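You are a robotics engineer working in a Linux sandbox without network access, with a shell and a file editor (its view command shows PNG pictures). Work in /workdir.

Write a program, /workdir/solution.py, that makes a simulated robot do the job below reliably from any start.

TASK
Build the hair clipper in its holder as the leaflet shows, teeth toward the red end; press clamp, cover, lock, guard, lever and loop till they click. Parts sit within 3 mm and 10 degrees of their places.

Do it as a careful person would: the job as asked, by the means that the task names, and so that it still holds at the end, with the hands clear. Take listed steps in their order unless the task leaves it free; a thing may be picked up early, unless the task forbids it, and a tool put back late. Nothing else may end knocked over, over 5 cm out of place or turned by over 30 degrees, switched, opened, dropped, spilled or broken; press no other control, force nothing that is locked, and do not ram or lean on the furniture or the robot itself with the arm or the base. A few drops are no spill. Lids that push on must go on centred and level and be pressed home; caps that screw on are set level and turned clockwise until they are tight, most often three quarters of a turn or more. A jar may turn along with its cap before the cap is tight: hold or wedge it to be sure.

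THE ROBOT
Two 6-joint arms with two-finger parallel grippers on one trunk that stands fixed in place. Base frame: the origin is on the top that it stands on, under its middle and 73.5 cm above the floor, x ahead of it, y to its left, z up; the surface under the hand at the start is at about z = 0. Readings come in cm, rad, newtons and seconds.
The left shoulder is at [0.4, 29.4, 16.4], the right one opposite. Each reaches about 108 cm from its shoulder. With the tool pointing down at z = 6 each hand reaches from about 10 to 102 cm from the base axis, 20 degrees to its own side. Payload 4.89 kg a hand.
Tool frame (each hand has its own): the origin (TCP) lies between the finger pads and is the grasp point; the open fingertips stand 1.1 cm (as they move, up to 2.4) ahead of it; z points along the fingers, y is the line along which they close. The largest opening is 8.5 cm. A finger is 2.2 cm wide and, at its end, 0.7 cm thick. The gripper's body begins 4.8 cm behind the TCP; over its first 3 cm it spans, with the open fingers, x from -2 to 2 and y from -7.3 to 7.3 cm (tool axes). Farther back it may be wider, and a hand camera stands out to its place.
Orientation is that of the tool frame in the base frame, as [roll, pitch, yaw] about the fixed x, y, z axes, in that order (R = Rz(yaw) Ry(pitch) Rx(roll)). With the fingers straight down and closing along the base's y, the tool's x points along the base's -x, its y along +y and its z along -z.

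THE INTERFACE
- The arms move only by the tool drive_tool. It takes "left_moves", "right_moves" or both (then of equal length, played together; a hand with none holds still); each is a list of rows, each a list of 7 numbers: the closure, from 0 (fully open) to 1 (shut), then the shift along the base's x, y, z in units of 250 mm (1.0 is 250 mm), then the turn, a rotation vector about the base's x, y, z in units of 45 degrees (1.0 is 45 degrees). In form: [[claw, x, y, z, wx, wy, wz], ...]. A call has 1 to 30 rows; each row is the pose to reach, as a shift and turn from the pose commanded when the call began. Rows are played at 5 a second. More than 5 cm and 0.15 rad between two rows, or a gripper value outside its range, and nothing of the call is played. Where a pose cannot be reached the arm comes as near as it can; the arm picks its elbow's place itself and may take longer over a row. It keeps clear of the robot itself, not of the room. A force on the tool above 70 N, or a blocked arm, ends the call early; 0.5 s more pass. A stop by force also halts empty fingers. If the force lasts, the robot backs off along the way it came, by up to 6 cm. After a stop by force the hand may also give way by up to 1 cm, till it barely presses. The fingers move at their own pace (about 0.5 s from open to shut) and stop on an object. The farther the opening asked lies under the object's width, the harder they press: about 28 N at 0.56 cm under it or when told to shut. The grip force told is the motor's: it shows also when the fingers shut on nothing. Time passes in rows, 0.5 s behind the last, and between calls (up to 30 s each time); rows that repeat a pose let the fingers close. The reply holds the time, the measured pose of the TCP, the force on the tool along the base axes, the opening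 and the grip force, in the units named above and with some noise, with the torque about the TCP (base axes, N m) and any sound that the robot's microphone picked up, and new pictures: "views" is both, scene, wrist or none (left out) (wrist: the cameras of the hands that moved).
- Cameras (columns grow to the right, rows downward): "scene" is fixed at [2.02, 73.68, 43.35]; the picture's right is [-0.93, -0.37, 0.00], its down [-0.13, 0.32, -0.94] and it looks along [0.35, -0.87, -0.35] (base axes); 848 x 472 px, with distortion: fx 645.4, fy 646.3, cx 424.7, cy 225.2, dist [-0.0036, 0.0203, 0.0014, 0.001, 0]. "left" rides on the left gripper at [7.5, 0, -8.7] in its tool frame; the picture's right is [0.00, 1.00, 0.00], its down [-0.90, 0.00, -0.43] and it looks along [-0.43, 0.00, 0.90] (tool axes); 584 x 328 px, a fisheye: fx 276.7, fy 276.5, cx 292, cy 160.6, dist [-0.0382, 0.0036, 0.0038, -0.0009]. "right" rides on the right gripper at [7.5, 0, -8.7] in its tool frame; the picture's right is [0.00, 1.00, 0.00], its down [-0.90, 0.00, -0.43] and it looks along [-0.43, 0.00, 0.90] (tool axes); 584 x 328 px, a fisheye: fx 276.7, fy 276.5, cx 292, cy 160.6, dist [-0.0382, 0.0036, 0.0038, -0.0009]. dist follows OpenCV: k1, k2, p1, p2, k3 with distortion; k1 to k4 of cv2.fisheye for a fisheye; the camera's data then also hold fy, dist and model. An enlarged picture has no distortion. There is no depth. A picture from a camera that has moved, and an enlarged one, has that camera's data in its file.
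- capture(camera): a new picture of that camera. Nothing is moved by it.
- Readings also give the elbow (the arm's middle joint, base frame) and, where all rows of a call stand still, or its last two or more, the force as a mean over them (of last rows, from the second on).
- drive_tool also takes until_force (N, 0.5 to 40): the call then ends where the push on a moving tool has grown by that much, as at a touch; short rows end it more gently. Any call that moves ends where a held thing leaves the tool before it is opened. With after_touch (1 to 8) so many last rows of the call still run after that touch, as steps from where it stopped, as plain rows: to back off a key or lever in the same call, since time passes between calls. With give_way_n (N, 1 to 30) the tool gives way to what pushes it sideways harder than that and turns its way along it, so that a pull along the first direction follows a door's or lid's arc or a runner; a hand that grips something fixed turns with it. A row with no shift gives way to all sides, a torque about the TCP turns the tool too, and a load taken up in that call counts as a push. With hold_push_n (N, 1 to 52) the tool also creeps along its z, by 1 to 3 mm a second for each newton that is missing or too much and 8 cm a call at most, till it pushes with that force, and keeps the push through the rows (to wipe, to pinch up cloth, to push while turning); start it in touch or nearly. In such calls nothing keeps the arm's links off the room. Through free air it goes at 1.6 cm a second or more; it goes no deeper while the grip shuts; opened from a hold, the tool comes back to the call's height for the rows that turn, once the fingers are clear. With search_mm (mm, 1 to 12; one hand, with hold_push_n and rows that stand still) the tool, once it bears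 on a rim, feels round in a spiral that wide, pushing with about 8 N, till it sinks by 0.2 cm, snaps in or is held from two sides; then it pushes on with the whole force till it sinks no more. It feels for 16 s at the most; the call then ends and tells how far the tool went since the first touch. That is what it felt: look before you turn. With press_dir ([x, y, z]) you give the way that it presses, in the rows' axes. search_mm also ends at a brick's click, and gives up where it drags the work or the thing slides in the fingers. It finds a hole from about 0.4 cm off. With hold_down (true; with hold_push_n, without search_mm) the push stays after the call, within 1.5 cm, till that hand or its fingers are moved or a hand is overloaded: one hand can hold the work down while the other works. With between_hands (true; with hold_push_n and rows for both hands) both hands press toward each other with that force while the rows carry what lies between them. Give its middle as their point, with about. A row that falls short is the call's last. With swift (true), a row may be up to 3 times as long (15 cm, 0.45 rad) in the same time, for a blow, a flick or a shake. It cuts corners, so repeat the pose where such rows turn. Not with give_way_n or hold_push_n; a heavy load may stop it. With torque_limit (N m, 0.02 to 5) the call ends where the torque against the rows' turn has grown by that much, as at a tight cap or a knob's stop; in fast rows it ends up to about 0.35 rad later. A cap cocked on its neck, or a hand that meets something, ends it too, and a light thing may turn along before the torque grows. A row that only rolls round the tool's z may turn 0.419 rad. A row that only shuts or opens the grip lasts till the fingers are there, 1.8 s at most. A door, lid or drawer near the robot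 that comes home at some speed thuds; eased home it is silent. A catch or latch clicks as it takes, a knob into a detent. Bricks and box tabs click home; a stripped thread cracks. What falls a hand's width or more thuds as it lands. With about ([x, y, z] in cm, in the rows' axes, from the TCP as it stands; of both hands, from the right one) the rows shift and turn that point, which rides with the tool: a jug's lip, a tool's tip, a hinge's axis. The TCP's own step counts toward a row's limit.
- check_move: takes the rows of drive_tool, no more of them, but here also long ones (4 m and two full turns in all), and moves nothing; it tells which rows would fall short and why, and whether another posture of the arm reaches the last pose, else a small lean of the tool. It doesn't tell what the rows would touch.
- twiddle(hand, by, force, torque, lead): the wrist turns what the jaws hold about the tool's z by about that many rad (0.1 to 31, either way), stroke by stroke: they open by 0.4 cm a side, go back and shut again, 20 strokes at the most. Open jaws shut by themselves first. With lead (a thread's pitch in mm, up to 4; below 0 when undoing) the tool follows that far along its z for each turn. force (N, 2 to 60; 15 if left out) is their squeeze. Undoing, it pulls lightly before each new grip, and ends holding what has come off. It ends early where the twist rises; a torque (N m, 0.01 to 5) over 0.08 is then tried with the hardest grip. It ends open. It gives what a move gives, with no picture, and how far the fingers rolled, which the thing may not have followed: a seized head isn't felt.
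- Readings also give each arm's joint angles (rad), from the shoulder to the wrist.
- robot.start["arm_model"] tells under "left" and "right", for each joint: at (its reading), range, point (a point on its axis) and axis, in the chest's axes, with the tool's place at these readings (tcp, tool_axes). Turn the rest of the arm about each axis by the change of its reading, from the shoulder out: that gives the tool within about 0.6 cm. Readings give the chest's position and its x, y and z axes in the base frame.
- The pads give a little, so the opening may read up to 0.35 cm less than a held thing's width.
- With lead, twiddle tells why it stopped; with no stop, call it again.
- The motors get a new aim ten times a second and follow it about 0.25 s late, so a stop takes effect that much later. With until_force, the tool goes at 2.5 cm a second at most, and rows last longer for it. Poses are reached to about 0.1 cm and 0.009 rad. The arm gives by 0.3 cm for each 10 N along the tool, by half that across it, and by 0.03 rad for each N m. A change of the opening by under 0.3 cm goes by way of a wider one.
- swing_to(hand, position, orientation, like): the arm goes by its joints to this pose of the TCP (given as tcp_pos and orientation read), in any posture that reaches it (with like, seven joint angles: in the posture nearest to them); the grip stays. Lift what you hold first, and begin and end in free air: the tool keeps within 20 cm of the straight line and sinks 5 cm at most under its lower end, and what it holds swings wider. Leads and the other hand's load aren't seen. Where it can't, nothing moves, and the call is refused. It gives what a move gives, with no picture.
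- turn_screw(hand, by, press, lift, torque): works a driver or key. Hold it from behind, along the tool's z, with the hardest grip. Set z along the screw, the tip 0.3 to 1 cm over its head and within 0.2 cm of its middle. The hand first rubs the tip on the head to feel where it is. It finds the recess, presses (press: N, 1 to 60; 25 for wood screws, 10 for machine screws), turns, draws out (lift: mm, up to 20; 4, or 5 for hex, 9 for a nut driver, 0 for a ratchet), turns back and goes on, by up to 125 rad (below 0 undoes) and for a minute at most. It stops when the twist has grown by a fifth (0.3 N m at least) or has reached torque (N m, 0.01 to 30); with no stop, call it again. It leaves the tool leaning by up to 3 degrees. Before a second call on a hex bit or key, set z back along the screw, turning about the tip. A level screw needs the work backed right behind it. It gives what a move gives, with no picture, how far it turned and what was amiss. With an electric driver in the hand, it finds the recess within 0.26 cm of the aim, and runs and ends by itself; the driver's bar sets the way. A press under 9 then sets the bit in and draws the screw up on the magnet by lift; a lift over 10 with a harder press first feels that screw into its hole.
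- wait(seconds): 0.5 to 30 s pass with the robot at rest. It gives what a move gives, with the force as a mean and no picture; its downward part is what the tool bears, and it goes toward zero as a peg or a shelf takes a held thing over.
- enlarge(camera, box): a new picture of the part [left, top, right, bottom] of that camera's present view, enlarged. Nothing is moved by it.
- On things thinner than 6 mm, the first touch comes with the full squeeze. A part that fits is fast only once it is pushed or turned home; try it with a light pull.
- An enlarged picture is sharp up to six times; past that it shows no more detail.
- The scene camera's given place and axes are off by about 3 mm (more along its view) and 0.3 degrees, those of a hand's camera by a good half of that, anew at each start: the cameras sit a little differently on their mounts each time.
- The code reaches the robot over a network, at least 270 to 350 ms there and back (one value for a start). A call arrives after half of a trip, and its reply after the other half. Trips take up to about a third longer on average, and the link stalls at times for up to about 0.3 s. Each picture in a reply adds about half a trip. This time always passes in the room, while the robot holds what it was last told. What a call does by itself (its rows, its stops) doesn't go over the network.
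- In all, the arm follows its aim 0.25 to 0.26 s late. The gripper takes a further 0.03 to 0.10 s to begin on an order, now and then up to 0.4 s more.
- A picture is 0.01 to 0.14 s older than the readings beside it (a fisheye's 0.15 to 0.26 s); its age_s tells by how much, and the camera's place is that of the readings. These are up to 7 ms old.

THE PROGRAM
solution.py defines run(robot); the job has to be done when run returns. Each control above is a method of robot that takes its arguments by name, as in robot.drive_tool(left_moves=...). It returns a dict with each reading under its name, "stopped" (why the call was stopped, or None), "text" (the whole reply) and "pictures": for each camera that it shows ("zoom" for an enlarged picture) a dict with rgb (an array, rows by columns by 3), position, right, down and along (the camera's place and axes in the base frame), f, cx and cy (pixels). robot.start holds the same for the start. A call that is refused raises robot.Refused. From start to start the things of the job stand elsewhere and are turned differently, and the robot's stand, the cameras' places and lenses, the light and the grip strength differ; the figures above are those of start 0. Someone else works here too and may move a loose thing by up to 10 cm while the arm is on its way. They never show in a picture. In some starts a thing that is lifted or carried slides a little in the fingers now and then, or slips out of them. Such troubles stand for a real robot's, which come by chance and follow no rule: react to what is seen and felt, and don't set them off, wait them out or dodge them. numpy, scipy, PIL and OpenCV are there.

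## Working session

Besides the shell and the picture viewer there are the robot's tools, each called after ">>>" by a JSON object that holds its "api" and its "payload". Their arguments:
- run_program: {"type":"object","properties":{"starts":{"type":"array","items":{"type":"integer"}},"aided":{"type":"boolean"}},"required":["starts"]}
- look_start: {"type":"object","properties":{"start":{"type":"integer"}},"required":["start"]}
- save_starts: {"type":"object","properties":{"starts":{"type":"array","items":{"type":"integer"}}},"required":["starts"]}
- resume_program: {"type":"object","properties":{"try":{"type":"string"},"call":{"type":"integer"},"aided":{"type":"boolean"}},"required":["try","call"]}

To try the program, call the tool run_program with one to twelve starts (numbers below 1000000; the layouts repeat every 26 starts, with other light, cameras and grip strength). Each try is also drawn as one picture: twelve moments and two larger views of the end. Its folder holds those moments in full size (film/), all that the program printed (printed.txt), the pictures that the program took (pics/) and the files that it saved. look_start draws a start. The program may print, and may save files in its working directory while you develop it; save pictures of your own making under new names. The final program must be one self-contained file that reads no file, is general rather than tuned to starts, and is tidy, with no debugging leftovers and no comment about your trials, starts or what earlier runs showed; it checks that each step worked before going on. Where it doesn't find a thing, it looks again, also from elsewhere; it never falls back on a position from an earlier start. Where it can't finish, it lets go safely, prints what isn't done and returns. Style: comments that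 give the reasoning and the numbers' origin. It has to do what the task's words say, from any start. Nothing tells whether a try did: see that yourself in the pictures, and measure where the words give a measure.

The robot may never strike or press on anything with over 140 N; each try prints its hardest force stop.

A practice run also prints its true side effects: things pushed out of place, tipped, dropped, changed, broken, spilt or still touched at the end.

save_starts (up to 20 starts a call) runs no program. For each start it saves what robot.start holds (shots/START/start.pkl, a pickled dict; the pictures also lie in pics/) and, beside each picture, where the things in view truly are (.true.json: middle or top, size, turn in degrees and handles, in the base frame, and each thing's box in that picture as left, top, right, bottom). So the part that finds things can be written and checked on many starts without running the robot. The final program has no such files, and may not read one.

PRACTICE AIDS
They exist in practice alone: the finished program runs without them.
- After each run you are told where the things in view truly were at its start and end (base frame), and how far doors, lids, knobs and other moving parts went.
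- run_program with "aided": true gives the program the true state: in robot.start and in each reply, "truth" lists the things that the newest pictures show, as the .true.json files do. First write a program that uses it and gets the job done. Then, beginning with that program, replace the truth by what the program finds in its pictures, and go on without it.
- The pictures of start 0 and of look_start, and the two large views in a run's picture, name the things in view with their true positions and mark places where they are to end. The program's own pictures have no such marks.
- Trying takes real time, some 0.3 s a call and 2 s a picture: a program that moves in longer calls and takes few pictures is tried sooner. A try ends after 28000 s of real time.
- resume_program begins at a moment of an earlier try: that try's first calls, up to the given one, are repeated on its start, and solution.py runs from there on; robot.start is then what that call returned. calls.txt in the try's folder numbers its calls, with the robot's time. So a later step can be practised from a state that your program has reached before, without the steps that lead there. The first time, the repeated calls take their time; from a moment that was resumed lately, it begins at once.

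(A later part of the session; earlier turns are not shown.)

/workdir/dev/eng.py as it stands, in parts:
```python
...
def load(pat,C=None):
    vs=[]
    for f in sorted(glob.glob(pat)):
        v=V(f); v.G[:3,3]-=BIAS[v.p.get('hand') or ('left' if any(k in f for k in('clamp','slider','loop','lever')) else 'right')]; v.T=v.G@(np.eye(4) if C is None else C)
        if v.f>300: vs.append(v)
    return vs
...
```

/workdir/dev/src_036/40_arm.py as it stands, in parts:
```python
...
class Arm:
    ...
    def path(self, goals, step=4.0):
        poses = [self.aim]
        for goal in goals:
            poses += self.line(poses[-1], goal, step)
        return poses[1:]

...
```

>>> {"api": "run_program", "payload": {"starts": [137], "aided": true}}

```text
start 137: the program ran to its end; ended at 891 s after 430 calls; force stops 0; side effects: none; picture: runs/037_start137/film.png
truly, at the start (base frame, cm): open clipper shell middle [46.7, 41.9, 1.7], turned -153.0 degrees; switch slider middle [10.8, 21.4, 0.9], turned 112.0 degrees; circuit board middle [36.6, -9.4, 2.0], turned -120.0 degrees; battery pack middle [34.9, 23.3, 1.0], turned 47.0 degrees; clipper motor middle [21.9, 6.7, 0.9], turned 4.0 degrees; drive block middle [27.0, 23.1, 0.5], turned 138.0 degrees; gold comb plate middle [33.8, -14.3, 1.5], turned -120.0 degrees; steel comb plate middle [30.3, -20.2, 1.6], turned -120.0 degrees; motor clamp middle [21.2, 33.1, 0.8], turned 20.0 degrees; clipper cover middle [39.4, -30.7, 1.0], turned 4.0 degrees; plate lock middle [23.0, -11.8, 0.5], turned -51.0 degrees; grey guard comb middle [12.2, -7.8, 0.9], turned -102.0 degrees; taper lever middle [14.1, 14.7, 0.6], turned -135.0 degrees; hanging loop middle [-0.9, 16.6, 0.5], turned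 -34.0 degrees; clipper leaflet middle [55.1, 4.7, 13.3], turned -88.0 degrees; practice head leaflet middle [56.4, 72.5, 13.3], turned -90.0 degrees
truly, at the end (base frame, cm): open clipper shell middle [29.3, 6.7, 4.7], turned -90.0 degrees; switch slider middle [30.0, 6.0, 4.3], turned 180.0 degrees; circuit board middle [30.0, 6.0, 5.0], turned -90.0 degrees; battery pack middle [30.0, 10.3, 4.4], turned -90.0 degrees; clipper motor middle [30.0, 2.7, 4.3], turned -90.0 degrees; drive block middle [30.0, -0.7, 5.0], turned -91.0 degrees; gold comb plate middle [29.9, -1.4, 5.6], turned -91.0 degrees; steel comb plate middle [30.0, -1.5, 5.9], turned -91.0 degrees; motor clamp middle [30.0, 2.9, 4.8], turned -90.0 degrees; clipper cover middle [30.0, 7.2, 5.6], turned -90.0 degrees; plate lock middle [30.0, -0.4, 6.6], turned 90.0 degrees; grey guard comb middle [29.9, -3.0, 6.2], turned -91.0 degrees; taper lever middle [26.8, 3.7, 4.8], turned -90.0 degrees; hanging loop middle [30.0, 15.6, 4.7], turned -90.0 degrees
14 all
```

```bash
cd /workdir; cat v/t60.out; dev/lg 037_start137 "" 150 | grep -v "TOUCH\|in fingers True\|seated True\|lower True\|truth in" | cut -c1-150 | head -70; python3 - <<'E'
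import json,glob,os,numpy as np
for run in ('036_start137','037_start137'):
    calls=[l.split() for l in open('runs/%s/calls.txt'%run)]
    pics=[c for c in calls if c[3] in('enlarge','capture')]
    fs=sorted(f for f in glob.glob('runs/%s/pics/*.json'%run) if not os.path.basename(f).startswith('000') and 'true' not in f)
    print(run,len(pics),len(fs))
    prev=0; out=[]
    for c,f in zip(pics,fs):
        p=json.load(open(f))['position']; out.append('%s(+%d)%d,%d,%d'%(c[0],int(c[0])-prev,*p)); prev=int(c[0])
    print(' '.join(out))
E
```

```text
49
== shell t 155 call 39 cpu 60
 recognise True q [0.64 0.64 0.41] at [46.7, 41.9, 1.7] err [ 0. -0.1] -0 tilt 0 est 0
 grasp ('left', False, 0, 0) w 4.58 [ 0.018 0.01 0.038 -0.004 0.002 0.002] 718
== slider t 211 call 66 cpu 69
 recognise True q [0.78 0.78 0.78] at [10.8, 21.4, 0.9] err [0. 0.] -1 tilt 0 est 0
 grasp ('right', False, 0, 0) w 1.23 [ 0.028 -0.031 0.021 0.005 -0.003 -0.003] 94
== board t 279 call 96 cpu 73
 recognise True q [0.63 0.63 0.35] at [36.6, -9.4, 2.0] err [ 0. -0.1] -0 tilt 0 est 0
 grasp ('right', False, 0, 0) w 2.26 [-0.039 -0.05 0.011 0.002 -0.002 0.008] 197
== motor t 324 call 120 cpu 77
 recognise True q [0.84 0.83 0.83] at [21.9, 6.7, 0.9] err [0. 0.1] 0 tilt 0 est 0
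 grasp ('right', False, 0, 0) w 2.28 [-0.109 -0.018 -0.013 0.002 0.004 0.004] 136
== battery t 383 call 158 cpu 81
 recognise True q [0.74 0.74 0.56] at [34.9, 23.3, 1.0] err [ 0. -0.] -0 tilt 0 est 0
 grasp ('right', False, 0, 0) w 2.61 [-0.012 -0.004 -0.01 -0.001 -0.003 0.002] 101
== clamp t 429 call 183 cpu 84
 recognise True q [0.78 0.78 0.78] at [21.2, 33.1, 0.8] err [ 0.1 -0. ] -0 tilt 0 est 0
 grasp ('right', False, 0, 0) w 3.17 [ 0.036 -0.034 -0.047 0.004 -0.004 0.004] 137
== cover t 486 call 217 cpu 86
 recognise True q [0.63 0.63 0.63] at [39.4, -30.7, 1.0] err [-0.1 0. ] 0 tilt 0 est 0
 grasp ('right', False, 0, 0) w 4.55 [ 0.06 -0.014 -0.004 0.004 -0.001 0.003] 340
== block t 536 call 243 cpu 90
 recognise True q [0.93 0.93 0.93] at [27.0, 23.1, 0.5] err [-0. 0.] 0 tilt 0 est 0
 grasp ('right', False, 0, 0) w 3.41 [ 0.052 -0.028 0.027 0.006 -0. -0.002] 173
== gold plate t 588 call 268 cpu 93
 recognise True q [0.82 0.81 0.81] at [33.8, -14.3, 1.5] err [-0. -0.1] -0 tilt 0 est 0
 grasp ('right', False, 0, 0) w 4.01 [-0.043 -0.019 0.007 -0.002 0.004 -0.006] 150
== steel plate t 634 call 293 cpu 96
 recognise True q [0.83 0.83 0.83] at [30.3, -20.2, 1.6] err [ 0. -0.] -0 tilt 0 est 0
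 grasp ('right', False, 0, 0) w 4.61 [-0.022 0.002 -0.046 -0.006 0.002 -0.007] 152
== lock t 681 call 319 cpu 100
 recognise True q [0.85 0.85 0.85] at [23.0, -11.8, 0.5] err [-0.1 0. ] 0 tilt 0 est 0
 grasp ('right', False, 180, 0) w 3.4 [ 0.037 -0.061 0.017 0.002 -0. -0.003] 144
== guard t 732 call 344 cpu 102
 recognise True q [0.77 0.77 0.76] at [12.2, -7.8, 0.9] err [-0. -0.] 0 tilt 0 est 0
 grasp ('left', False, 0, 0) w 5.29 [-0.011 0.003 -0.036 -0.002 0.005 0.002] 266
== lever t 784 call 371 cpu 106
 recognise True q [0.82 0.82 0.82] at [14.1, 14.7, 0.6] err [ 0. -0.1] 0 tilt 0 est 0
 grasp ('left', False, 0, 0) w 3.99 [-0.019 -0.005 0.047 0.002 -0.003 -0.005] 164
== loop t 840 call 404 cpu 108
 recognise True q [0.77 0.77 0.77] at [-0.9, 16.6, 0.5] err [-0. -0.] -0 tilt 0 est 0
 grasp ('left', False, 0, 0) w 1.98 [-0.039 -0.009 0.038 0.004 -0.004 0.002] 180
036_start137 110 110
5(+5)22,-25,58 7(+2)24,0,58 8(+1)24,0,58 11(+3)34,-46,58 12(+1)34,-46,58 14(+2)41,5,25 16(+2)29,3,18 18(+2)18,5,25 20(+2)29,6,18 24(+4)22,25,58 26(+2)25,0,58 27(+1)24,0,58 30(+3)34,53,58 31(+1)34,53,58 33(+2)41,5,25 35(+2)30,7,18 37(+2)18,5,25 39(+2)30,3,18 41(+2)19,18,42 43(+2)19,-7,42 46(+3)52,44,21 49(+3)52,44,15 55(+6)52,44,11 57(+2)30,13,16 63(+6)30,13,18 65(+2)19,18,42 67(+2)19,-7,42 72(+5)4,18,21 76(+4)17,23,14 85(+9)17,23,11 88(+3)29,12,17 102(+14)29,12,19 104(+2)19,-7,42 106(+2)19,18,42 109(+3)40,-3,22 112(+3)40,-3,15 117(+5)40,-3,12 119(+2)29,12,18 128(+9)30,12,20 130(+2)19,-7,42 132(+2)19,18,42 135(+3)14,5,22 138(+3)14,6,14 143(+5)14,6,12 145(+2)30,10,17 158(+13)30,10,20 160(+2)19,-7,42 162(+2)19,18,42 165(+3)29,17,22 168(+3)29,17,14 174(+6)30,17,12 176(+2)29,17,18 187(+11)30,17,20 189(+2)19,-7,42 191(+2)19,18,42 194(+3)14,30,21 198(+4)28,35,14 204(+6)28,35,12 207(+3)29,10,18 218(+11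)19,-7,42 220(+2)19,18,42 223(+3)31,-31,21 226(+3)31,-31,14 233(+7)31,-31,11 235(+2)29,14,18 244(+9)19,-7,42 246(+2)19,18,42 249(+3)32,17,21 252(+3)32,17,13 258(+6)32,17,11 261(+3)29,6,19 268(+7)30,6,20 270(+2)19,-7,42 272(+2)19,18,42 275(+3)37,-7,22 278(+3)37,-7,14 287(+9)37,-7,12 289(+2)29,6,18 299(+10)30,6,20 301(+2)19,-7,42 303(+2)19,18,42 306(+3)34,-13,22 309(+3)34,-13,14 314(+5)34,-13,12 316(+2)29,6,18 326(+10)30,6,20 328(+2)19,-7,42 330(+2)19,18,42 333(+3)27,-17,21 336(+3)27,-17,13 342(+6)27,-17,11 345(+3)29,6,19 353(+8)19,-7,42 355(+2)19,18,42 359(+4)13,0,21 362(+3)13,0,14 367(+5)13,0,10 369(+2)29,5,18 383(+14)19,18,42 385(+2)19,-7,42 388(+3)8,20,21 391(+3)8,20,13 396(+5)8,20,11 398(+2)18,3,20 411(+13)19,18,42 413(+2)19,-7,42 416(+3)-7,20,21 419(+3)-7,21,13 424(+5)-7,21,11 426(+2)29,23,20
037_start137 110 110
5(+5)22,-25,58 7(+2)24,0,58 8(+1)24,0,58 11(+3)33,-46,58 12(+1)33,-46,58 14(+2)41,5,25 16(+2)29,3,18 18(+2)18,5,25 20(+2)29,6,18 24(+4)22,25,58 26(+2)24,0,58 27(+1)24,0,58 30(+3)34,53,58 31(+1)34,53,58 33(+2)41,5,25 35(+2)30,7,18 37(+2)18,5,25 39(+2)30,3,18 41(+2)19,18,42 43(+2)19,-7,42 46(+3)52,44,21 49(+3)52,44,15 56(+7)52,44,11 58(+2)30,13,16 66(+8)30,12,19 68(+2)19,18,42 70(+2)19,-7,42 75(+5)4,18,21 79(+4)17,23,14 86(+7)17,23,11 89(+3)29,12,17 96(+7)30,12,19 98(+2)19,-7,42 100(+2)19,18,42 103(+3)40,-3,22 106(+3)40,-3,14 111(+5)40,-3,12 113(+2)29,12,18 120(+7)30,12,20 122(+2)19,-7,42 124(+2)19,18,42 127(+3)14,6,22 130(+3)14,6,14 139(+9)14,6,12 141(+2)29,10,17 158(+17)29,10,20 160(+2)19,-7,42 162(+2)19,18,42 165(+3)30,17,22 168(+3)30,17,14 174(+6)29,17,12 176(+2)29,17,18 183(+7)30,17,20 185(+2)19,-7,42 187(+2)19,18,42 190(+3)14,30,21 193(+3)14,30,14 202(+9)14,30,11 204(+2)29,10,18 219(+15)19,-7,42 221(+2)19,18,42 224(+3)31,-31,21 227(+3)31,-31,14 232(+5)31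,-31,11 234(+2)29,14,18 245(+11)19,-7,42 247(+2)19,18,42 250(+3)32,18,21 253(+3)32,18,13 258(+5)32,17,11 261(+3)29,6,19 268(+7)30,6,20 270(+2)19,-7,42 272(+2)19,18,42 275(+3)37,-7,22 278(+3)37,-7,14 284(+6)37,-7,12 286(+2)30,6,18 293(+7)29,6,20 295(+2)19,-7,42 297(+2)19,18,42 300(+3)34,-13,21 303(+3)34,-13,14 308(+5)34,-13,12 310(+2)30,6,18 319(+9)30,6,21 321(+2)19,-7,42 323(+2)19,18,42 326(+3)27,-17,21 329(+3)27,-17,13 335(+6)27,-17,11 338(+3)29,6,19 346(+8)19,-7,42 348(+2)19,18,42 352(+4)13,0,21 355(+3)13,0,14 362(+7)13,0,10 364(+2)30,4,18 373(+9)19,18,42 375(+2)19,-7,42 378(+3)8,20,21 381(+3)8,20,13 388(+7)8,20,11 390(+2)18,3,20 406(+16)19,18,42 408(+2)19,-7,42 411(+3)-7,20,21 414(+3)-7,20,13 420(+6)-7,21,11 422(+2)30,23,20
```

```bash
cd /workdir && pgrep -f t60; cat v/t60.out | tail -5; ls -la dev/tones.pkl; wc -l src/*.py; cat dev/t60.py
```

```text
13337
13339
13340
13341
49
   15 src/00_head.py
  197 src/10_geom.py
  186 src/20_models.py
   87 src/25_parts.py
  203 src/30_vision.py
  201 src/40_arm.py
  104 src/50_room.py
  191 src/55_find.py
  108 src/60_holds.py
   72 src/65_perched.py
  542 src/80_job.py
 1906 total
# tones of true parts in sweeps (all lights), and what else scores
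from replay import *
import multiprocessing as mp
NAMES={'shell':'open clipper shell','slider':'switch slider','board':'circuit board','motor':'clipper motor','battery':'battery pack','clamp':'motor clamp','cover':'clipper cover','block':'drive block','gold plate':'gold comb plate','steel plate':'steel comb plate','lock':'plate lock','guard':'grey guard comb','lever':'taper lever','loop':'hanging loop'}
truth,cases=pickle.load(open('dev/leaf.pkl','rb'))
TR={}
for s in range(26):
    for f in glob.glob('shots/%d/pics/*.true.json'%s)+glob.glob('shots/%d/*.true.json'%s):
        d=json.load(open(f)); d=d if isinstance(d,list) else d.get('things',d)
        for t in d: TR.setdefault(s,{})[t['name']]=t
_merit=merit_of; LOG=[]
def merit_of(view,tones,part,T,quality):
    px=view.project(apply(T,part.shape.inner)); seen=view.inside(px)
    if seen.mean()>=.5:
        c,r=px[seen].astype(int).T; LOG.append((part.name,T,quality,seen.mean(),tones[r,c].mean(0)))
    return _merit(view,tones,part,T,quality)
import lib; lib.merit_of=merit_of
def work(run):
    job,sweeps=setup(run); out=[]
    for side,n in sweeps:
        LOG.clear(); v,f=sight(job,run,side,n); out.append((n,list(LOG),[(m,p.name,T) for m,p,T in f]))
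    return run,out,job.room.leaflets
if __name__=='__main__':
    seen=set(); runs=[]
    for run,wide in cases[::-1]:
        s=int(run.split('start')[1])
        if s not in seen and int(run[:3])>=23: seen.add(s); runs.append(run)
    print(len(runs),flush=True)
    with mp.Pool(2) as P: R=P.map(work,runs,1)
    pickle.dump((R,TR),open('dev/tones.pkl','wb'))ls: cannot access 'dev/tones.pkl': No such file or directory
```

```bash
cd /workdir && cat src/55_find.py
```

```text
# ---------------------------------------------------------------- finding things on the table

TABLE_BACK = -4.0       # the robot stands at the table's back edge
LEFT_END = 62.0         # of the part of the table that is searched
# The parts' mean colours against the table's, as tones_of gives them.
TONES = {"shell": (-.64, -.07, .1), "slider": (-.13, .57, -.51), "board": (-.17, -.28, -.2), "motor": (.23, -.03, 0),
         "battery": (.04, -.38, .5), "clamp": (.42, .07, -.88), "cover": (-.21, -.06, .06), "block": (.67, -.04, .01),
         "gold plate": (.24, .14, -.66), "steel plate": (.56, -.04, .04), "lock": (-.39, .8, -.02),
         "guard": (-.35, -.1, .11), "lever": (.36, -.07, .05), "loop": (-.24, -.61, .06)}


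def log_colours(view, points):
    """The logarithm of the colour at each of a two-dimensional array of points, and which of them are in sight."""
    pixels = view.project(points)
    return np.log(view.sample(pixels) + 8), view.inside(pixels)


def find_leaflets(views):
    """The poses of the leaflets on their stands, by the rim of the bright paper against the dark table."""
    slope = unit(np.r_[0, np.subtract(LEAFLET_SECTION[2], LEAFLET_SECTION[0])])
    foot = np.r_[0, LEAFLET_SECTION[0][0], 0.3]
    rim = [(foot + [x, 0, 0], -slope) for x in np.linspace(-19, 19, 14)]
    # From outside the stand's foot plate ends the bright patch, from inside the sloping sheet does.
    rim += [(foot + [side * LEAFLET_HALF_WIDTH, 0, 0] + way * d, np.array([side, 0, 0]))
            for side in (1, -1) for way in (slope, np.array([0, 1, 0])) for d in (2, 4, 6, 8)]
    points, outward = np.array(rim).transpose(1, 0, 2)

    def merits(places, offset):
        turns = Rotation.from_euler("z", places[:, 2:], degrees=True).as_matrix()
        merit = []
        for view in views:
            (inner, seen), (outer, also) = (log_colours(view, np.einsum("nij,kj->nki", turns, points + d * outward)
                                                        + (places * [1, 1, 0])[:, None]) for d in (-offset, offset))
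            merit.append((np.clip((inner - outer).min(2) / 0.3, -1, 1) * (seen & also)).mean(1))
        return np.max(merit, axis=0)
    places = np.mgrid[40:72:1.5, -40:95:1.5, -105:-74:3.0].reshape(3, -1).T      # a leaflet faces the robot
    nearby = np.mgrid[-1.8:1.9:0.3, -1.8:1.9:0.3, -4:4.1:0.8].reshape(3, -1).T
    merit, found = merits(places, 1.3), []
    while len(found) < 2 and merit.max() > 0.3:
        # On the coarse grid a row or column of printed pictures can pass for the rim, so six peaks get a closer look.
        left, near = merit.copy(), []
        for _ in range(6):
            near += [*places[left.argmax()] + nearby]
            left[(np.abs(places - places[left.argmax()])[:, :2] < 2).all(1)] = 0
        x, y, yaw = near[sum(merits(np.array(near), offset) for offset in (0.4, 0.8)).argmax()]
        found.append(pose(x, y, 0, yaw))
        merit[np.abs(places[:, 1] - y) < 2 * LEAFLET_HALF_WIDTH] = 0
    return found


def find_right_edge(view, base):
    """Where the table ends beyond the arm's base: the first line along which its colour steps."""
    ys = np.arange(base[1] - 6.5, base[1] - 28, -0.25)
    colours, _ = log_colours(view, np.array([[(x, y, 0) for x in np.arange(18, 50.0)] for y in ys]))
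    steps = np.median(np.linalg.norm(colours[4:] - colours[:-4], axis=2), axis=1)
    return ys[2 + np.argmax(steps > min(0.1, 0.5 * steps.max()))]


def find_holder(view, shape):
    """The holder is the one wooden thing that is over 6 cm wide; its x points to the red end."""
    grid = np.mgrid[12:50:0.25, -40:40:0.25, 2:3].reshape(3, 152, 320).transpose(1, 2, 0)
    colours, seen = log_colours(view, grid)
    warmth = colours[..., 0] - colours[..., 2]
    wood = ((warmth > np.median(warmth) + 0.25) & seen).astype(np.uint8)
    wood = cv2.morphologyEx(cv2.morphologyEx(wood, cv2.MORPH_CLOSE, np.ones((3, 3))), cv2.MORPH_OPEN,
                            cv2.getStructuringElement(cv2.MORPH_ELLIPSE, (25, 25)))
    count, labels = cv2.connectedComponents(wood)
    T, quality = max((place_of(view, shape, pose(*grid[labels == label].mean(0)[:2]), 3, np.arange(0, 360, 2.0))
                      for label in range(1, count)), key=lambda f: f[1], default=(None, 0))
    if quality < 0.2:
        return None
    ends = [T, T @ pose(yaw=180)]
    tops = [apply(end, [(x, y, 3.86) for x in (7.3, 7.9, 8.5) for y in (-0.8, 0, 0.8)]) for end in ends]
    colours, _ = log_colours(view, np.array(tops))
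    return ends[(colours[..., 0] - colours[..., 1]).max(1).argmax()]


def free_table(view, room, balls, solids):
    """Which pixels show the table or what lies loose on it. balls: the arms. solids: (corners, pose)."""
    pixels = np.dstack(np.meshgrid(*(np.arange(n) for n in view.size)))
    x, y, _ = view.meet(pixels, 0).transpose(2, 0, 1)
    free = ((x > TABLE_BACK) & (x < room.front) & (y > room.right + 1) & (y < LEFT_END + 4)).astype(np.uint8)
    cube = np.array(list(np.ndindex(3, 3, 3))) - 1.0
    hulls = [ball[:3] + ball[3] * unit(cube) for ball in balls] + [apply(T, corners) for corners, T in solids]
    for hull in hulls:
        if ((hull - view.camera[:3, 3]) @ view.camera[:3, 2]).min() > 1:
            cv2.fillConvexPoly(free, cv2.convexHull(view.project(hull).astype(np.int32)), 0)
    return cv2.erode(free, np.ones((9, 9))) > 0


def spots(view, free):
    """The outlines (pixels) of what stands out from the table by its sharp edges."""
    slope = np.linalg.norm(np.concatenate(np.gradient(np.log(view.smooth + 8), axis=(0, 1)), axis=2), axis=2)
    edges = ((slope > max(0.05, 4 * np.median(slope[free]))) & free).astype(np.uint8)
    edges = cv2.morphologyEx(edges, cv2.MORPH_CLOSE, np.ones((5, 5)))
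    return [outline[:, 0] for outline in cv2.findContours(edges, cv2.RETR_EXTERNAL, cv2.CHAIN_APPROX_SIMPLE)[0]]


def tones_in(colours):
    """A picture's logarithmic colours as brightness, redness and blueness."""
    red, green, blue = colours.transpose(2, 0, 1)
    return np.dstack([green, red - green, blue - green])


def tones_of(view, free):
    """Each pixel's tone against the table's, which takes out the light's."""
    colours = np.log(view.smooth + 8)
    return tones_in(colours - np.median(colours[free], axis=0))


def off_tone(part, tone):
    """How unlike the part's a tone is, in units of what lamps and cameras do to it."""
    usual = np.array(TONES[part.name])
    return np.linalg.norm((tone - usual) / np.r_[0.22, 0.05 + 0.2 * np.abs(usual[1:]).max() * np.ones(2)], axis=-1)


def merit_of(view, tones, part, T, quality):
    """How well a fit explains the picture: the share of edges found, less for a wrong colour or what is cut off."""
    pixels = view.project(apply(T, part.shape.inner))
    seen = view.inside(pixels)
    if seen.mean() < 0.5:
        return 0.0
    column, row = pixels[seen].astype(int).T
    return quality * seen.mean() * np.exp(-(off_tone(part, tones[row, column].mean(0)) / 4) ** 2)


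def sightings(view, free, parts):
    """The ways to explain a spot on the table by one of the parts, as (merit, part, pose)."""
    tones, found = tones_of(view, free), []
    scale = view.scale(view.meet(view.size / 2, 0))
    marked = [(cv2.minAreaRect(view.meet(outline, 0.8)[:, :2].astype(np.float32)),
               np.nonzero(cv2.fillPoly(np.zeros(free.shape, np.uint8), [outline], 1))) for outline in spots(view, free)]
    for part, stance in [(part, stance) for part in parts for stance in part.stances()]:
        width, length = np.sort(np.ptp(apply(stance, part.shape.hull)[:, :2], axis=0))
        blurred = cv2.blur(tones, (1 + int(0.6 * width * scale),) * 2)
        turns = np.arange(0, 360 / part.fold if upright(stance) else 360, 4 if length > 6 else 9)
        for (middle, sides, _), (rows, columns) in marked:
            off = off_tone(part, blurred[rows, columns])
            if min(sides) < 0.7 * width or max(sides) < 0.7 * length or off.min() > 3:
                continue
            # Shadows make a spot about 2 cm larger than its part; a still larger one holds several things.
            near, radius, trust = middle, abs(max(sides) - length) / 2 + 0.5, 1.0
            if radius > 2.3 + length / 4:
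                likeliest = columns[off.argmin()], rows[off.argmin()]
                near, radius, trust = view.meet(likeliest, 1)[:2], length / 2 + 0.5, 0.8
            found += [(trust * merit_of(view, tones, part, T, quality), part, T)
                      for T, quality in placings(view, part.shape, pose(*near) @ stance, radius, turns, 2)]
    return [(merit, part, T) for merit, part, T in found if merit > 0.6 * part.enough]


def share_out(found, lying):
    """Adds to lying (part: pose) each part's best sighting that no better one has claimed."""
    def within(part, T, other, U):
        middle = np.r_[apply(T, part.shape.middle), 0][None]
        return gap_to_box(middle, U, other.low - [0, 0, 3], other.high + [0, 0, 3]) < 0.3
    # Chance fits a small part more easily than a large one.
    for _, part, T in sorted(found, key=lambda f: -f[0] - 0.02 * f[1].shape.reach):
        if part not in lying and not any(within(part, T, *other) or within(*other, part, T) for other in lying.items()):
            lying[part] = T


def recognised(view, part, before):
    """The pose of the part within 2 cm of where it was before, and the share of its edges that were found."""
    shape, near = part.shape, pose(*apply(before, part.shape.middle)[:2])

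    def share(found):
        """In doubt, the part lies the same way up as before."""
        return found[1] + 0.04 * (found[0][:3, 2] @ before[:3, 2] > 0.8)

    def support(found):
        """A stance that shows few edges fits by chance more easily than one that shows many."""
        return (share(found) - 0.3) * np.sqrt(len(view.edges_of(shape, found[0])[0]))
    stances = part.stances() + [shape.stance(before)] * (not upright(before))
    best = max((place_of(view, shape, near @ stance, 2, np.arange(0, 360, 4.0)) for stance in stances), key=support)
    # Look-alikes can crowd the true pose out of a scan, so each quarter turn gets a chance of its own.
    fits = [place_of(view, shape, best[0], 0.7, (turn - 3, turn, turn + 3)) for turn in (0, 90, 180, 270)]
    T, quality = max(best, *fits, key=share if upright(best[0]) else support)
    return (contact_first(view, part, T) if part.name == "battery" else T), quality


def contact_first(view, battery, T):
    """A half turn about any of its axes changes the battery in little but where its gold contact is."""
    contact, middle = np.array([(2.1, 0, 1.93), (2.41, 0, 1.2), (2.3, 0.75, 1.82), (2.3, -0.75, 1.82)]), pose(z=0.95)

    def goldness(U):
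        colours = log_colours(view, apply(U, contact)[None])[0][0]
        return (colours[:, 0] - colours[:, 2]) @ ~battery.shape.hides(contact, apply(inv(U), view.camera[:3, 3]))
    flips = [(1, 1, 1), (-1, -1, 1)] + [(1, -1, -1), (-1, 1, -1)] * battery.fallen
    return max((T @ middle @ np.diag([*flip, 1.0]) @ inv(middle) for flip in flips), key=goldness)
```

```bash
cd /workdir && sed -n 1,290p src/80_job.py
```

```text
# ---------------------------------------------------------------- the job

SQUEEZE = 0.8           # the fingers are asked this far under the part's width, for their full force
GIVE = 0.03             # cm by which the arm gives for each newton
HOME = 0.13             # a part that is felt to stop higher than this over its seat is not on it
AROUND = np.array([(0, 0), (1, 0), (-1, 0), (0, 1), (0, -1)])
LEAFLET_CORNERS = np.array([(x, y, z) for x in (-LEAFLET_HALF_WIDTH, LEAFLET_HALF_WIDTH) for y, z in LEAFLET_SECTION])


class Failed(Exception):
    """A step did not work."""


def camera_over(point, yaw, distance):
    """The upright hand's pose that has the point in the middle of its camera's picture."""
    camera = pose(yaw=yaw) @ CAMERA
    return pose(*(point - camera[:3, 2] * distance - camera[:3, 3]), yaw)


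def spiral(count, step, phase):
    """Points spread evenly from the middle outward, as the seeds of a sunflower."""
    turns = 2.4 * np.arange(count) + phase
    return step * np.sqrt(np.arange(count))[:, None] * np.c_[np.cos(turns), np.sin(turns)]


class Job:
    def __init__(self, robot):
        self.robot = robot
        self.arms = [Arm(robot, "left"), Arm(robot, "right")]
        self.room = Room(self.arms)
        self.parts = leaflet_steps()
        self.holder = holder_shape()
        self.holder_at = None
        self.shell_in_holder = SHELL_IN_HOLDER
        self.built = []
        self.lying = {}     # where the parts on the table were last seen
        self.lost_at = {}   # where a part that is missing was last known to be
        self.missed = []    # (part, point): where a close look did not find it
        self.rest = {}      # where thin parts have lain, and so where their rest stands
        self.holds = []     # the ways to take the part whose turn it is
        self.hold = None    # that of them by which it is in the hand
        self.before = None  # an arm and its views of the holder from before that part
        self.pinched = []   # the hand poses by which it has been tried to take that part off the holder
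        self.just_fallen = False

    def seat_of(self, part):
        return self.holder_at @ self.shell_in_holder @ part.seat

    def travel(self, goal, heights=HEIGHTS, **options):
        """By the shortest free way; where the robot finds its own body in that, by a higher one."""
        load = None if self.hold is None else apply(self.hold.held, self.hold.part.box)
        way = self.room.route(self.arm, goal, load, heights)
        try:
            self.arm.go(*way, step=4.0 if load is None else 3.0, **options)
        except OutOfReach:
            if len(heights) < 3 or len(way) == 1:
                raise
            self.travel(goal, heights[2:], **options)

    def use(self, arm):
        """One arm works while the other rests."""
        if arm is not self.arm:
            self.travel(self.room.rest_pose(self.arm))
            self.arm = arm

    # ------------------------------------------------------------ looking round

    def survey(self):
        """Each arm in turn looks over its half of the table and learns how its camera sits."""
        for arm in self.arms:
            arm.go(pose(z=max(0, 34 - arm.pose[2, 3])) @ arm.pose)      # well over the leaflets, 26.5 cm high
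        wide, found = [], []
        for arm in self.arms[::-1]:
            self.use(arm)
            for x, y in ((30, 25), (26, 8), (34, 15)):
                self.travel(pose(x, y * arm.side, 50))
                wide.append(arm.look())
                self.room.leaflets = find_leaflets(wide)
                if self.holder_at is None:
                    self.holder_at = find_holder(wide[-1], self.holder)
                if self.room.leaflets and self.holder_at is not None:
                    break
            else:
                raise Failed("the holder or the leaflet is not to be seen")
            self.room.right = find_right_edge(wide[0], self.arms[1].base)
            self.room.front = apply(self.room.leaflets[0], LEAFLET_CORNERS)[:, 0].max()
            found += self.sweep(self.parts)
            self.calibrate()
        share_out(found, self.lying)

    def sweep(self, parts):
        """Sightings on this arm's half of the table: from outside and from inside, to see round the arm's base."""
        side, found = self.arm.side, []
        for hand, y in ((pose(25, 8 * side, 50, 90 * side), 14), (pose(34, 42.2 * side + 3.7, 50, -90 * side), 34)):
            self.travel(hand)
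            for x in (15, 48):
                found += self.sight(np.array([x, y * side, 0.0]), 22, parts)
        return found

    def sight(self, point, radius, parts):
        view = self.arm.look_at(point, radius)
        balls = np.vstack([arm.balls(arm.pose, arm.opening)[6:] for arm in self.arms] + [PEDESTAL])
        solids = [(LEAFLET_CORNERS, T) for T in self.room.leaflets] + [(self.holder.hull, self.holder_at)]
        found = sightings(view, free_table(view, self.room, balls, solids), parts)

        def doubts(part, T):
            return sum(part is missed and np.linalg.norm(apply(T, part.shape.middle) - point) < 3
                       for missed, point in self.missed)
        return [(merit * 0.7 ** doubts(part, T), part, T) for merit, part, T in found]

    def search(self, part):
        """Looks round where the part was last known to be, and then over the whole table."""
        if sum(missed is part for missed, _ in self.missed) > 6:
            raise Failed("it is not to be found where a hand can get at it")
        self.arm.opening = OPEN
        if part in self.lost_at:
            x, y = self.lost_at.pop(part)
            over = [pose(x, y, 34, yaw) @ pose(-back) for back in (6, 14) for yaw in (0, 45, -45, 90, -90, 135, -135)]
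            with suppress(Stopped):     # to look, any pose near there and ahead of the trunk will do
                self.travel(max(over, key=lambda T: (T[0, 3] > 8, self.room.ease(self.arm, T))))
            share_out([s for s in self.sight(np.array([x, y, 0]), 15, [part]) if s[0] > 0.4], self.lying)
        if part not in self.lying:
            found = []
            for arm in sorted(self.arms, key=lambda arm: arm is not self.arm):
                self.use(arm)
                found += self.sweep(self.parts[len(self.built):])
            self.lying = {}
            share_out(found, self.lying)
        if part not in self.lying:
            raise Failed("it is nowhere to be seen")

    def holder_views(self):
        """The holder from over either end."""
        arm, middle, views = self.arm, apply(self.holder_at, [0, 0, 4]), []
        arm.opening = OPEN
        # Along the picture's long side; the fingers are toward the leaflet, and the camera is away from it.
        yaw = wrap(yaw_of(self.holder_at) + 90, 180)
        for shift in (13 * arm.side, -13 * arm.side):
            self.travel(pose(*middle[:2], 34, yaw) @ pose(-3, shift))
            views.append(arm.look_at(middle, 17))
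        return views

    def calibrate(self):
        """Finds how the camera sits on its mount, and the holder's exact place, from four sides of the holder."""
        arm, views = self.arm, []
        arm.opening = OPEN
        sides = [(camera_over(apply(self.holder_at, [x, 0, 2]), yaw_of(self.holder_at) + turn, distance), x, distance)
                 for x, turn, distance in ((0, 90, 26), (6, 0, 18), (-6, 180, 18), (0, -90, 26))]
        for T, x, distance in sorted(sides, key=lambda side: arm.wrist(side[0]) * arm.side):
            point = apply(self.holder_at, [x, 0, 2])
            options = [camera_over(point, yaw_of(T) + turn, distance + more)
                       for more in (0, 8) for turn in (0, 25, -25)]
            self.travel(max(options, key=lambda T: self.room.ease(arm, T)))
            view = arm.look_at(point, distance / 2)
            views.append((view, view.camera, place_of(view, self.holder, self.holder_at, 1.5, (-2, 0, 2))[0]))
        # The mount is off by about 0.15 cm and 3 mrad; the holder stands level on the table.
        spread, u = np.array([0.2, 0.2, 0.3, 0.005, 0.005, 0.005, 0.5, 0.5, 0.03, 0, 0, 0.02]), np.zeros(12)
        start = views[0][2]

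        def misfit(u):
            misses = []
            for (view, camera, _), (points, pixels, normals, _) in zip(views, seen):
                view.camera = camera @ twist(u[:6])
                miss = view.project(apply(start @ twist(u[6:]), points)) - pixels
                misses.append((miss * normals).sum(1) / view.scale(start[:3, 3]))
            return np.concatenate(misses)
        for first, reach, tolerance in ((True, 0.1, 0.2), (False, 0.1, 0.04), (False, 0.08, 0.03)):
            seen = []
            for view, camera, alone in views:
                view.camera = camera @ twist(u[:6])
                seen.append(matches(view, self.holder, alone if first else start @ twist(u[6:]), reach))
            u = settle(misfit, np.concatenate([s[3] for s in seen]), u, spread, tolerance)
        arm.mount, self.holder_at = arm.mount @ twist(u[:6]), start @ twist(u[6:])

    # ------------------------------------------------------------ picking up

    def boxes_around(self, part):
        boxes = [(T, other.low, other.high) for other, T in self.lying.items() if other is not part]
        boxes += [(T, other.low - [0, 0, REST_HEIGHT], other.high * [1, 1, 0]) for other, T in self.rest.items()
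                  if not (other is part and part in self.lying and on_the_rest(part, self.lying[part]))]
        boxes.append((self.holder_at, -np.r_[HOLDER_FOOT, 0], np.r_[HOLDER_FOOT, 1.2]))
        return boxes + [(self.holder_at, (-11.5, -3.5, 0), (10.5, 3, BUILT_HEIGHT))]

    def choose(self, part):
        """The best hold that the robot, too, finds in reach; its arm is then the one at work."""
        place, boxes = self.lying[part], self.boxes_around(part)
        while hold := best_hold(self.holds, place, self.room, boxes, self.seat_of(part), self.arm):
            self.use(hold.arm)
            self.arm.opening, (look, *rest) = hold.opening, hold.approach(place)
            with suppress(Stopped):
                if self.arm.can_reach(*self.room.route(self.arm, look), *rest):
                    return hold
            self.holds = [other for other in self.holds if other.key != hold.key]
        self.holds = holds_of(part, self.arms)
        self.lose(part, doubt=True)
        return None

    def lose(self, part, doubt):
        """The part is to be sought anew. doubt: what was taken for it may be something else."""
        middle = apply(self.lying.pop(part), part.shape.middle)
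        self.lost_at[part] = middle[:2]
        if doubt:
            self.missed.append((part, middle))

    def back_off(self):
        """Leaves a spot on the table or the holder along the fingers, with their opening as it is."""
        if self.arm.aim[2, 3] < BUILT_HEIGHT + 2.5:
            self.arm.go(self.arm.aim @ pose(z=8), step=3.0)

    def pick(self, part):
        """One try at taking the part from the table. A hold that has failed counts as worse from then on."""
        self.back_off()
        if part not in self.lying:
            if self.just_fallen and self.take_off_holder(part):
                return
            self.just_fallen = False
            self.search(part)
        hold = self.choose(part)
        if hold is None:
            return
        with suppress(Stopped):
            self.arm.opening = min(OPEN, hold.width + 3)
            self.travel(hold.approach(self.lying[part])[0])
            looker = self.arm
            again = self.recognise(part) and self.choose(part)
            if not again or self.arm is not looker:     # each arm goes by what its own camera sees
                return
            hold = again
            if self.grasp(part, hold):
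                return
        for other in self.holds:
            other.cost += 12 * (other.key == hold.key) + 5 * (other.direct and hold.direct)
        if part.fallen and part in self.lying:
            self.lose(part, doubt=False)

    def take_off_holder(self, part):
        """Tells whether the part has fallen onto the holder, and if so tries once to take it from there."""
        arm, before = self.before
        self.use(arm)
        section = perched(before, self.holder_views(), self.holder_at)
        if section is None or len(self.pinched) > 7:
            return False
        solids = [(self.holder, self.holder_at)] + [(other.shape, self.seat_of(other)) for other in self.built]
        boxes = self.boxes_around(part)[:-2]

        def cost(pinch):
            tried = sum(abs(wrap(yaw_of(pinch.at) - yaw_of(T), 180)) < 20 for T in self.pinched)
            return pinch.cost + 3 * tried + pinch.trouble(pinch.at, self.room, boxes)
        pinch = min(pinches_of(part, arm, section, solids), key=cost, default=None)
        if pinch is None or cost(pinch) == np.inf:
            return False
        self.pinched.append(pinch.at)
        arm.opening, above = pinch.opening, pose(z=3) @ pinch.at
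        self.travel(pose(z=2) @ above, until_force=8)
        arm.go(above, until_force=5)
        arm.trim(above, 0.07)
        self.close_on(pinch, pinch.at)
        return True

    def recognise(self, part):
        """Looks at where the part was last seen, and notes where it lies now."""
        view = self.arm.look_at(apply(self.lying[part], part.shape.middle), part.shape.reach + 2)
        T, quality = recognised(view, part, self.lying[part])
        if quality > part.enough:
            self.lying[part] = T
        else:
            self.lose(part, doubt=True)
        return part in self.lying

    def close_view(self, part, T):
        return self.arm.look_at(apply(T, part.shape.middle), min(7, part.shape.reach + 1))

    def grasp(self, part, hold):
        """Down to just over the part, a last look, further down and close; tells whether the part is held."""
        arm, shape, T = self.arm, part.shape, self.lying[part]
        self.travel(hold.approach(T)[1], until_force=8)
        T, quality = fit(self.close_view(part, T), shape, T, [0.2, 0.2, 0, 0, 0, 0.05], about=shape.pivot(T))
        if quality < part.enough:
            return False
        _, _, above, hand = hold.approach(T)
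        arm.go(above)
        arm.trim(above, 0.07)
        if not self.close_on(hold, hand):
            return False
        if on_the_rest(part, self.lying.pop(part)):
            self.rest[part] = T
        part.taken_from.append(apply(T, shape.middle))
        # The pads have centred and squared it; it still lies at its level.
        moved = arm.pose @ inv(hand)
```

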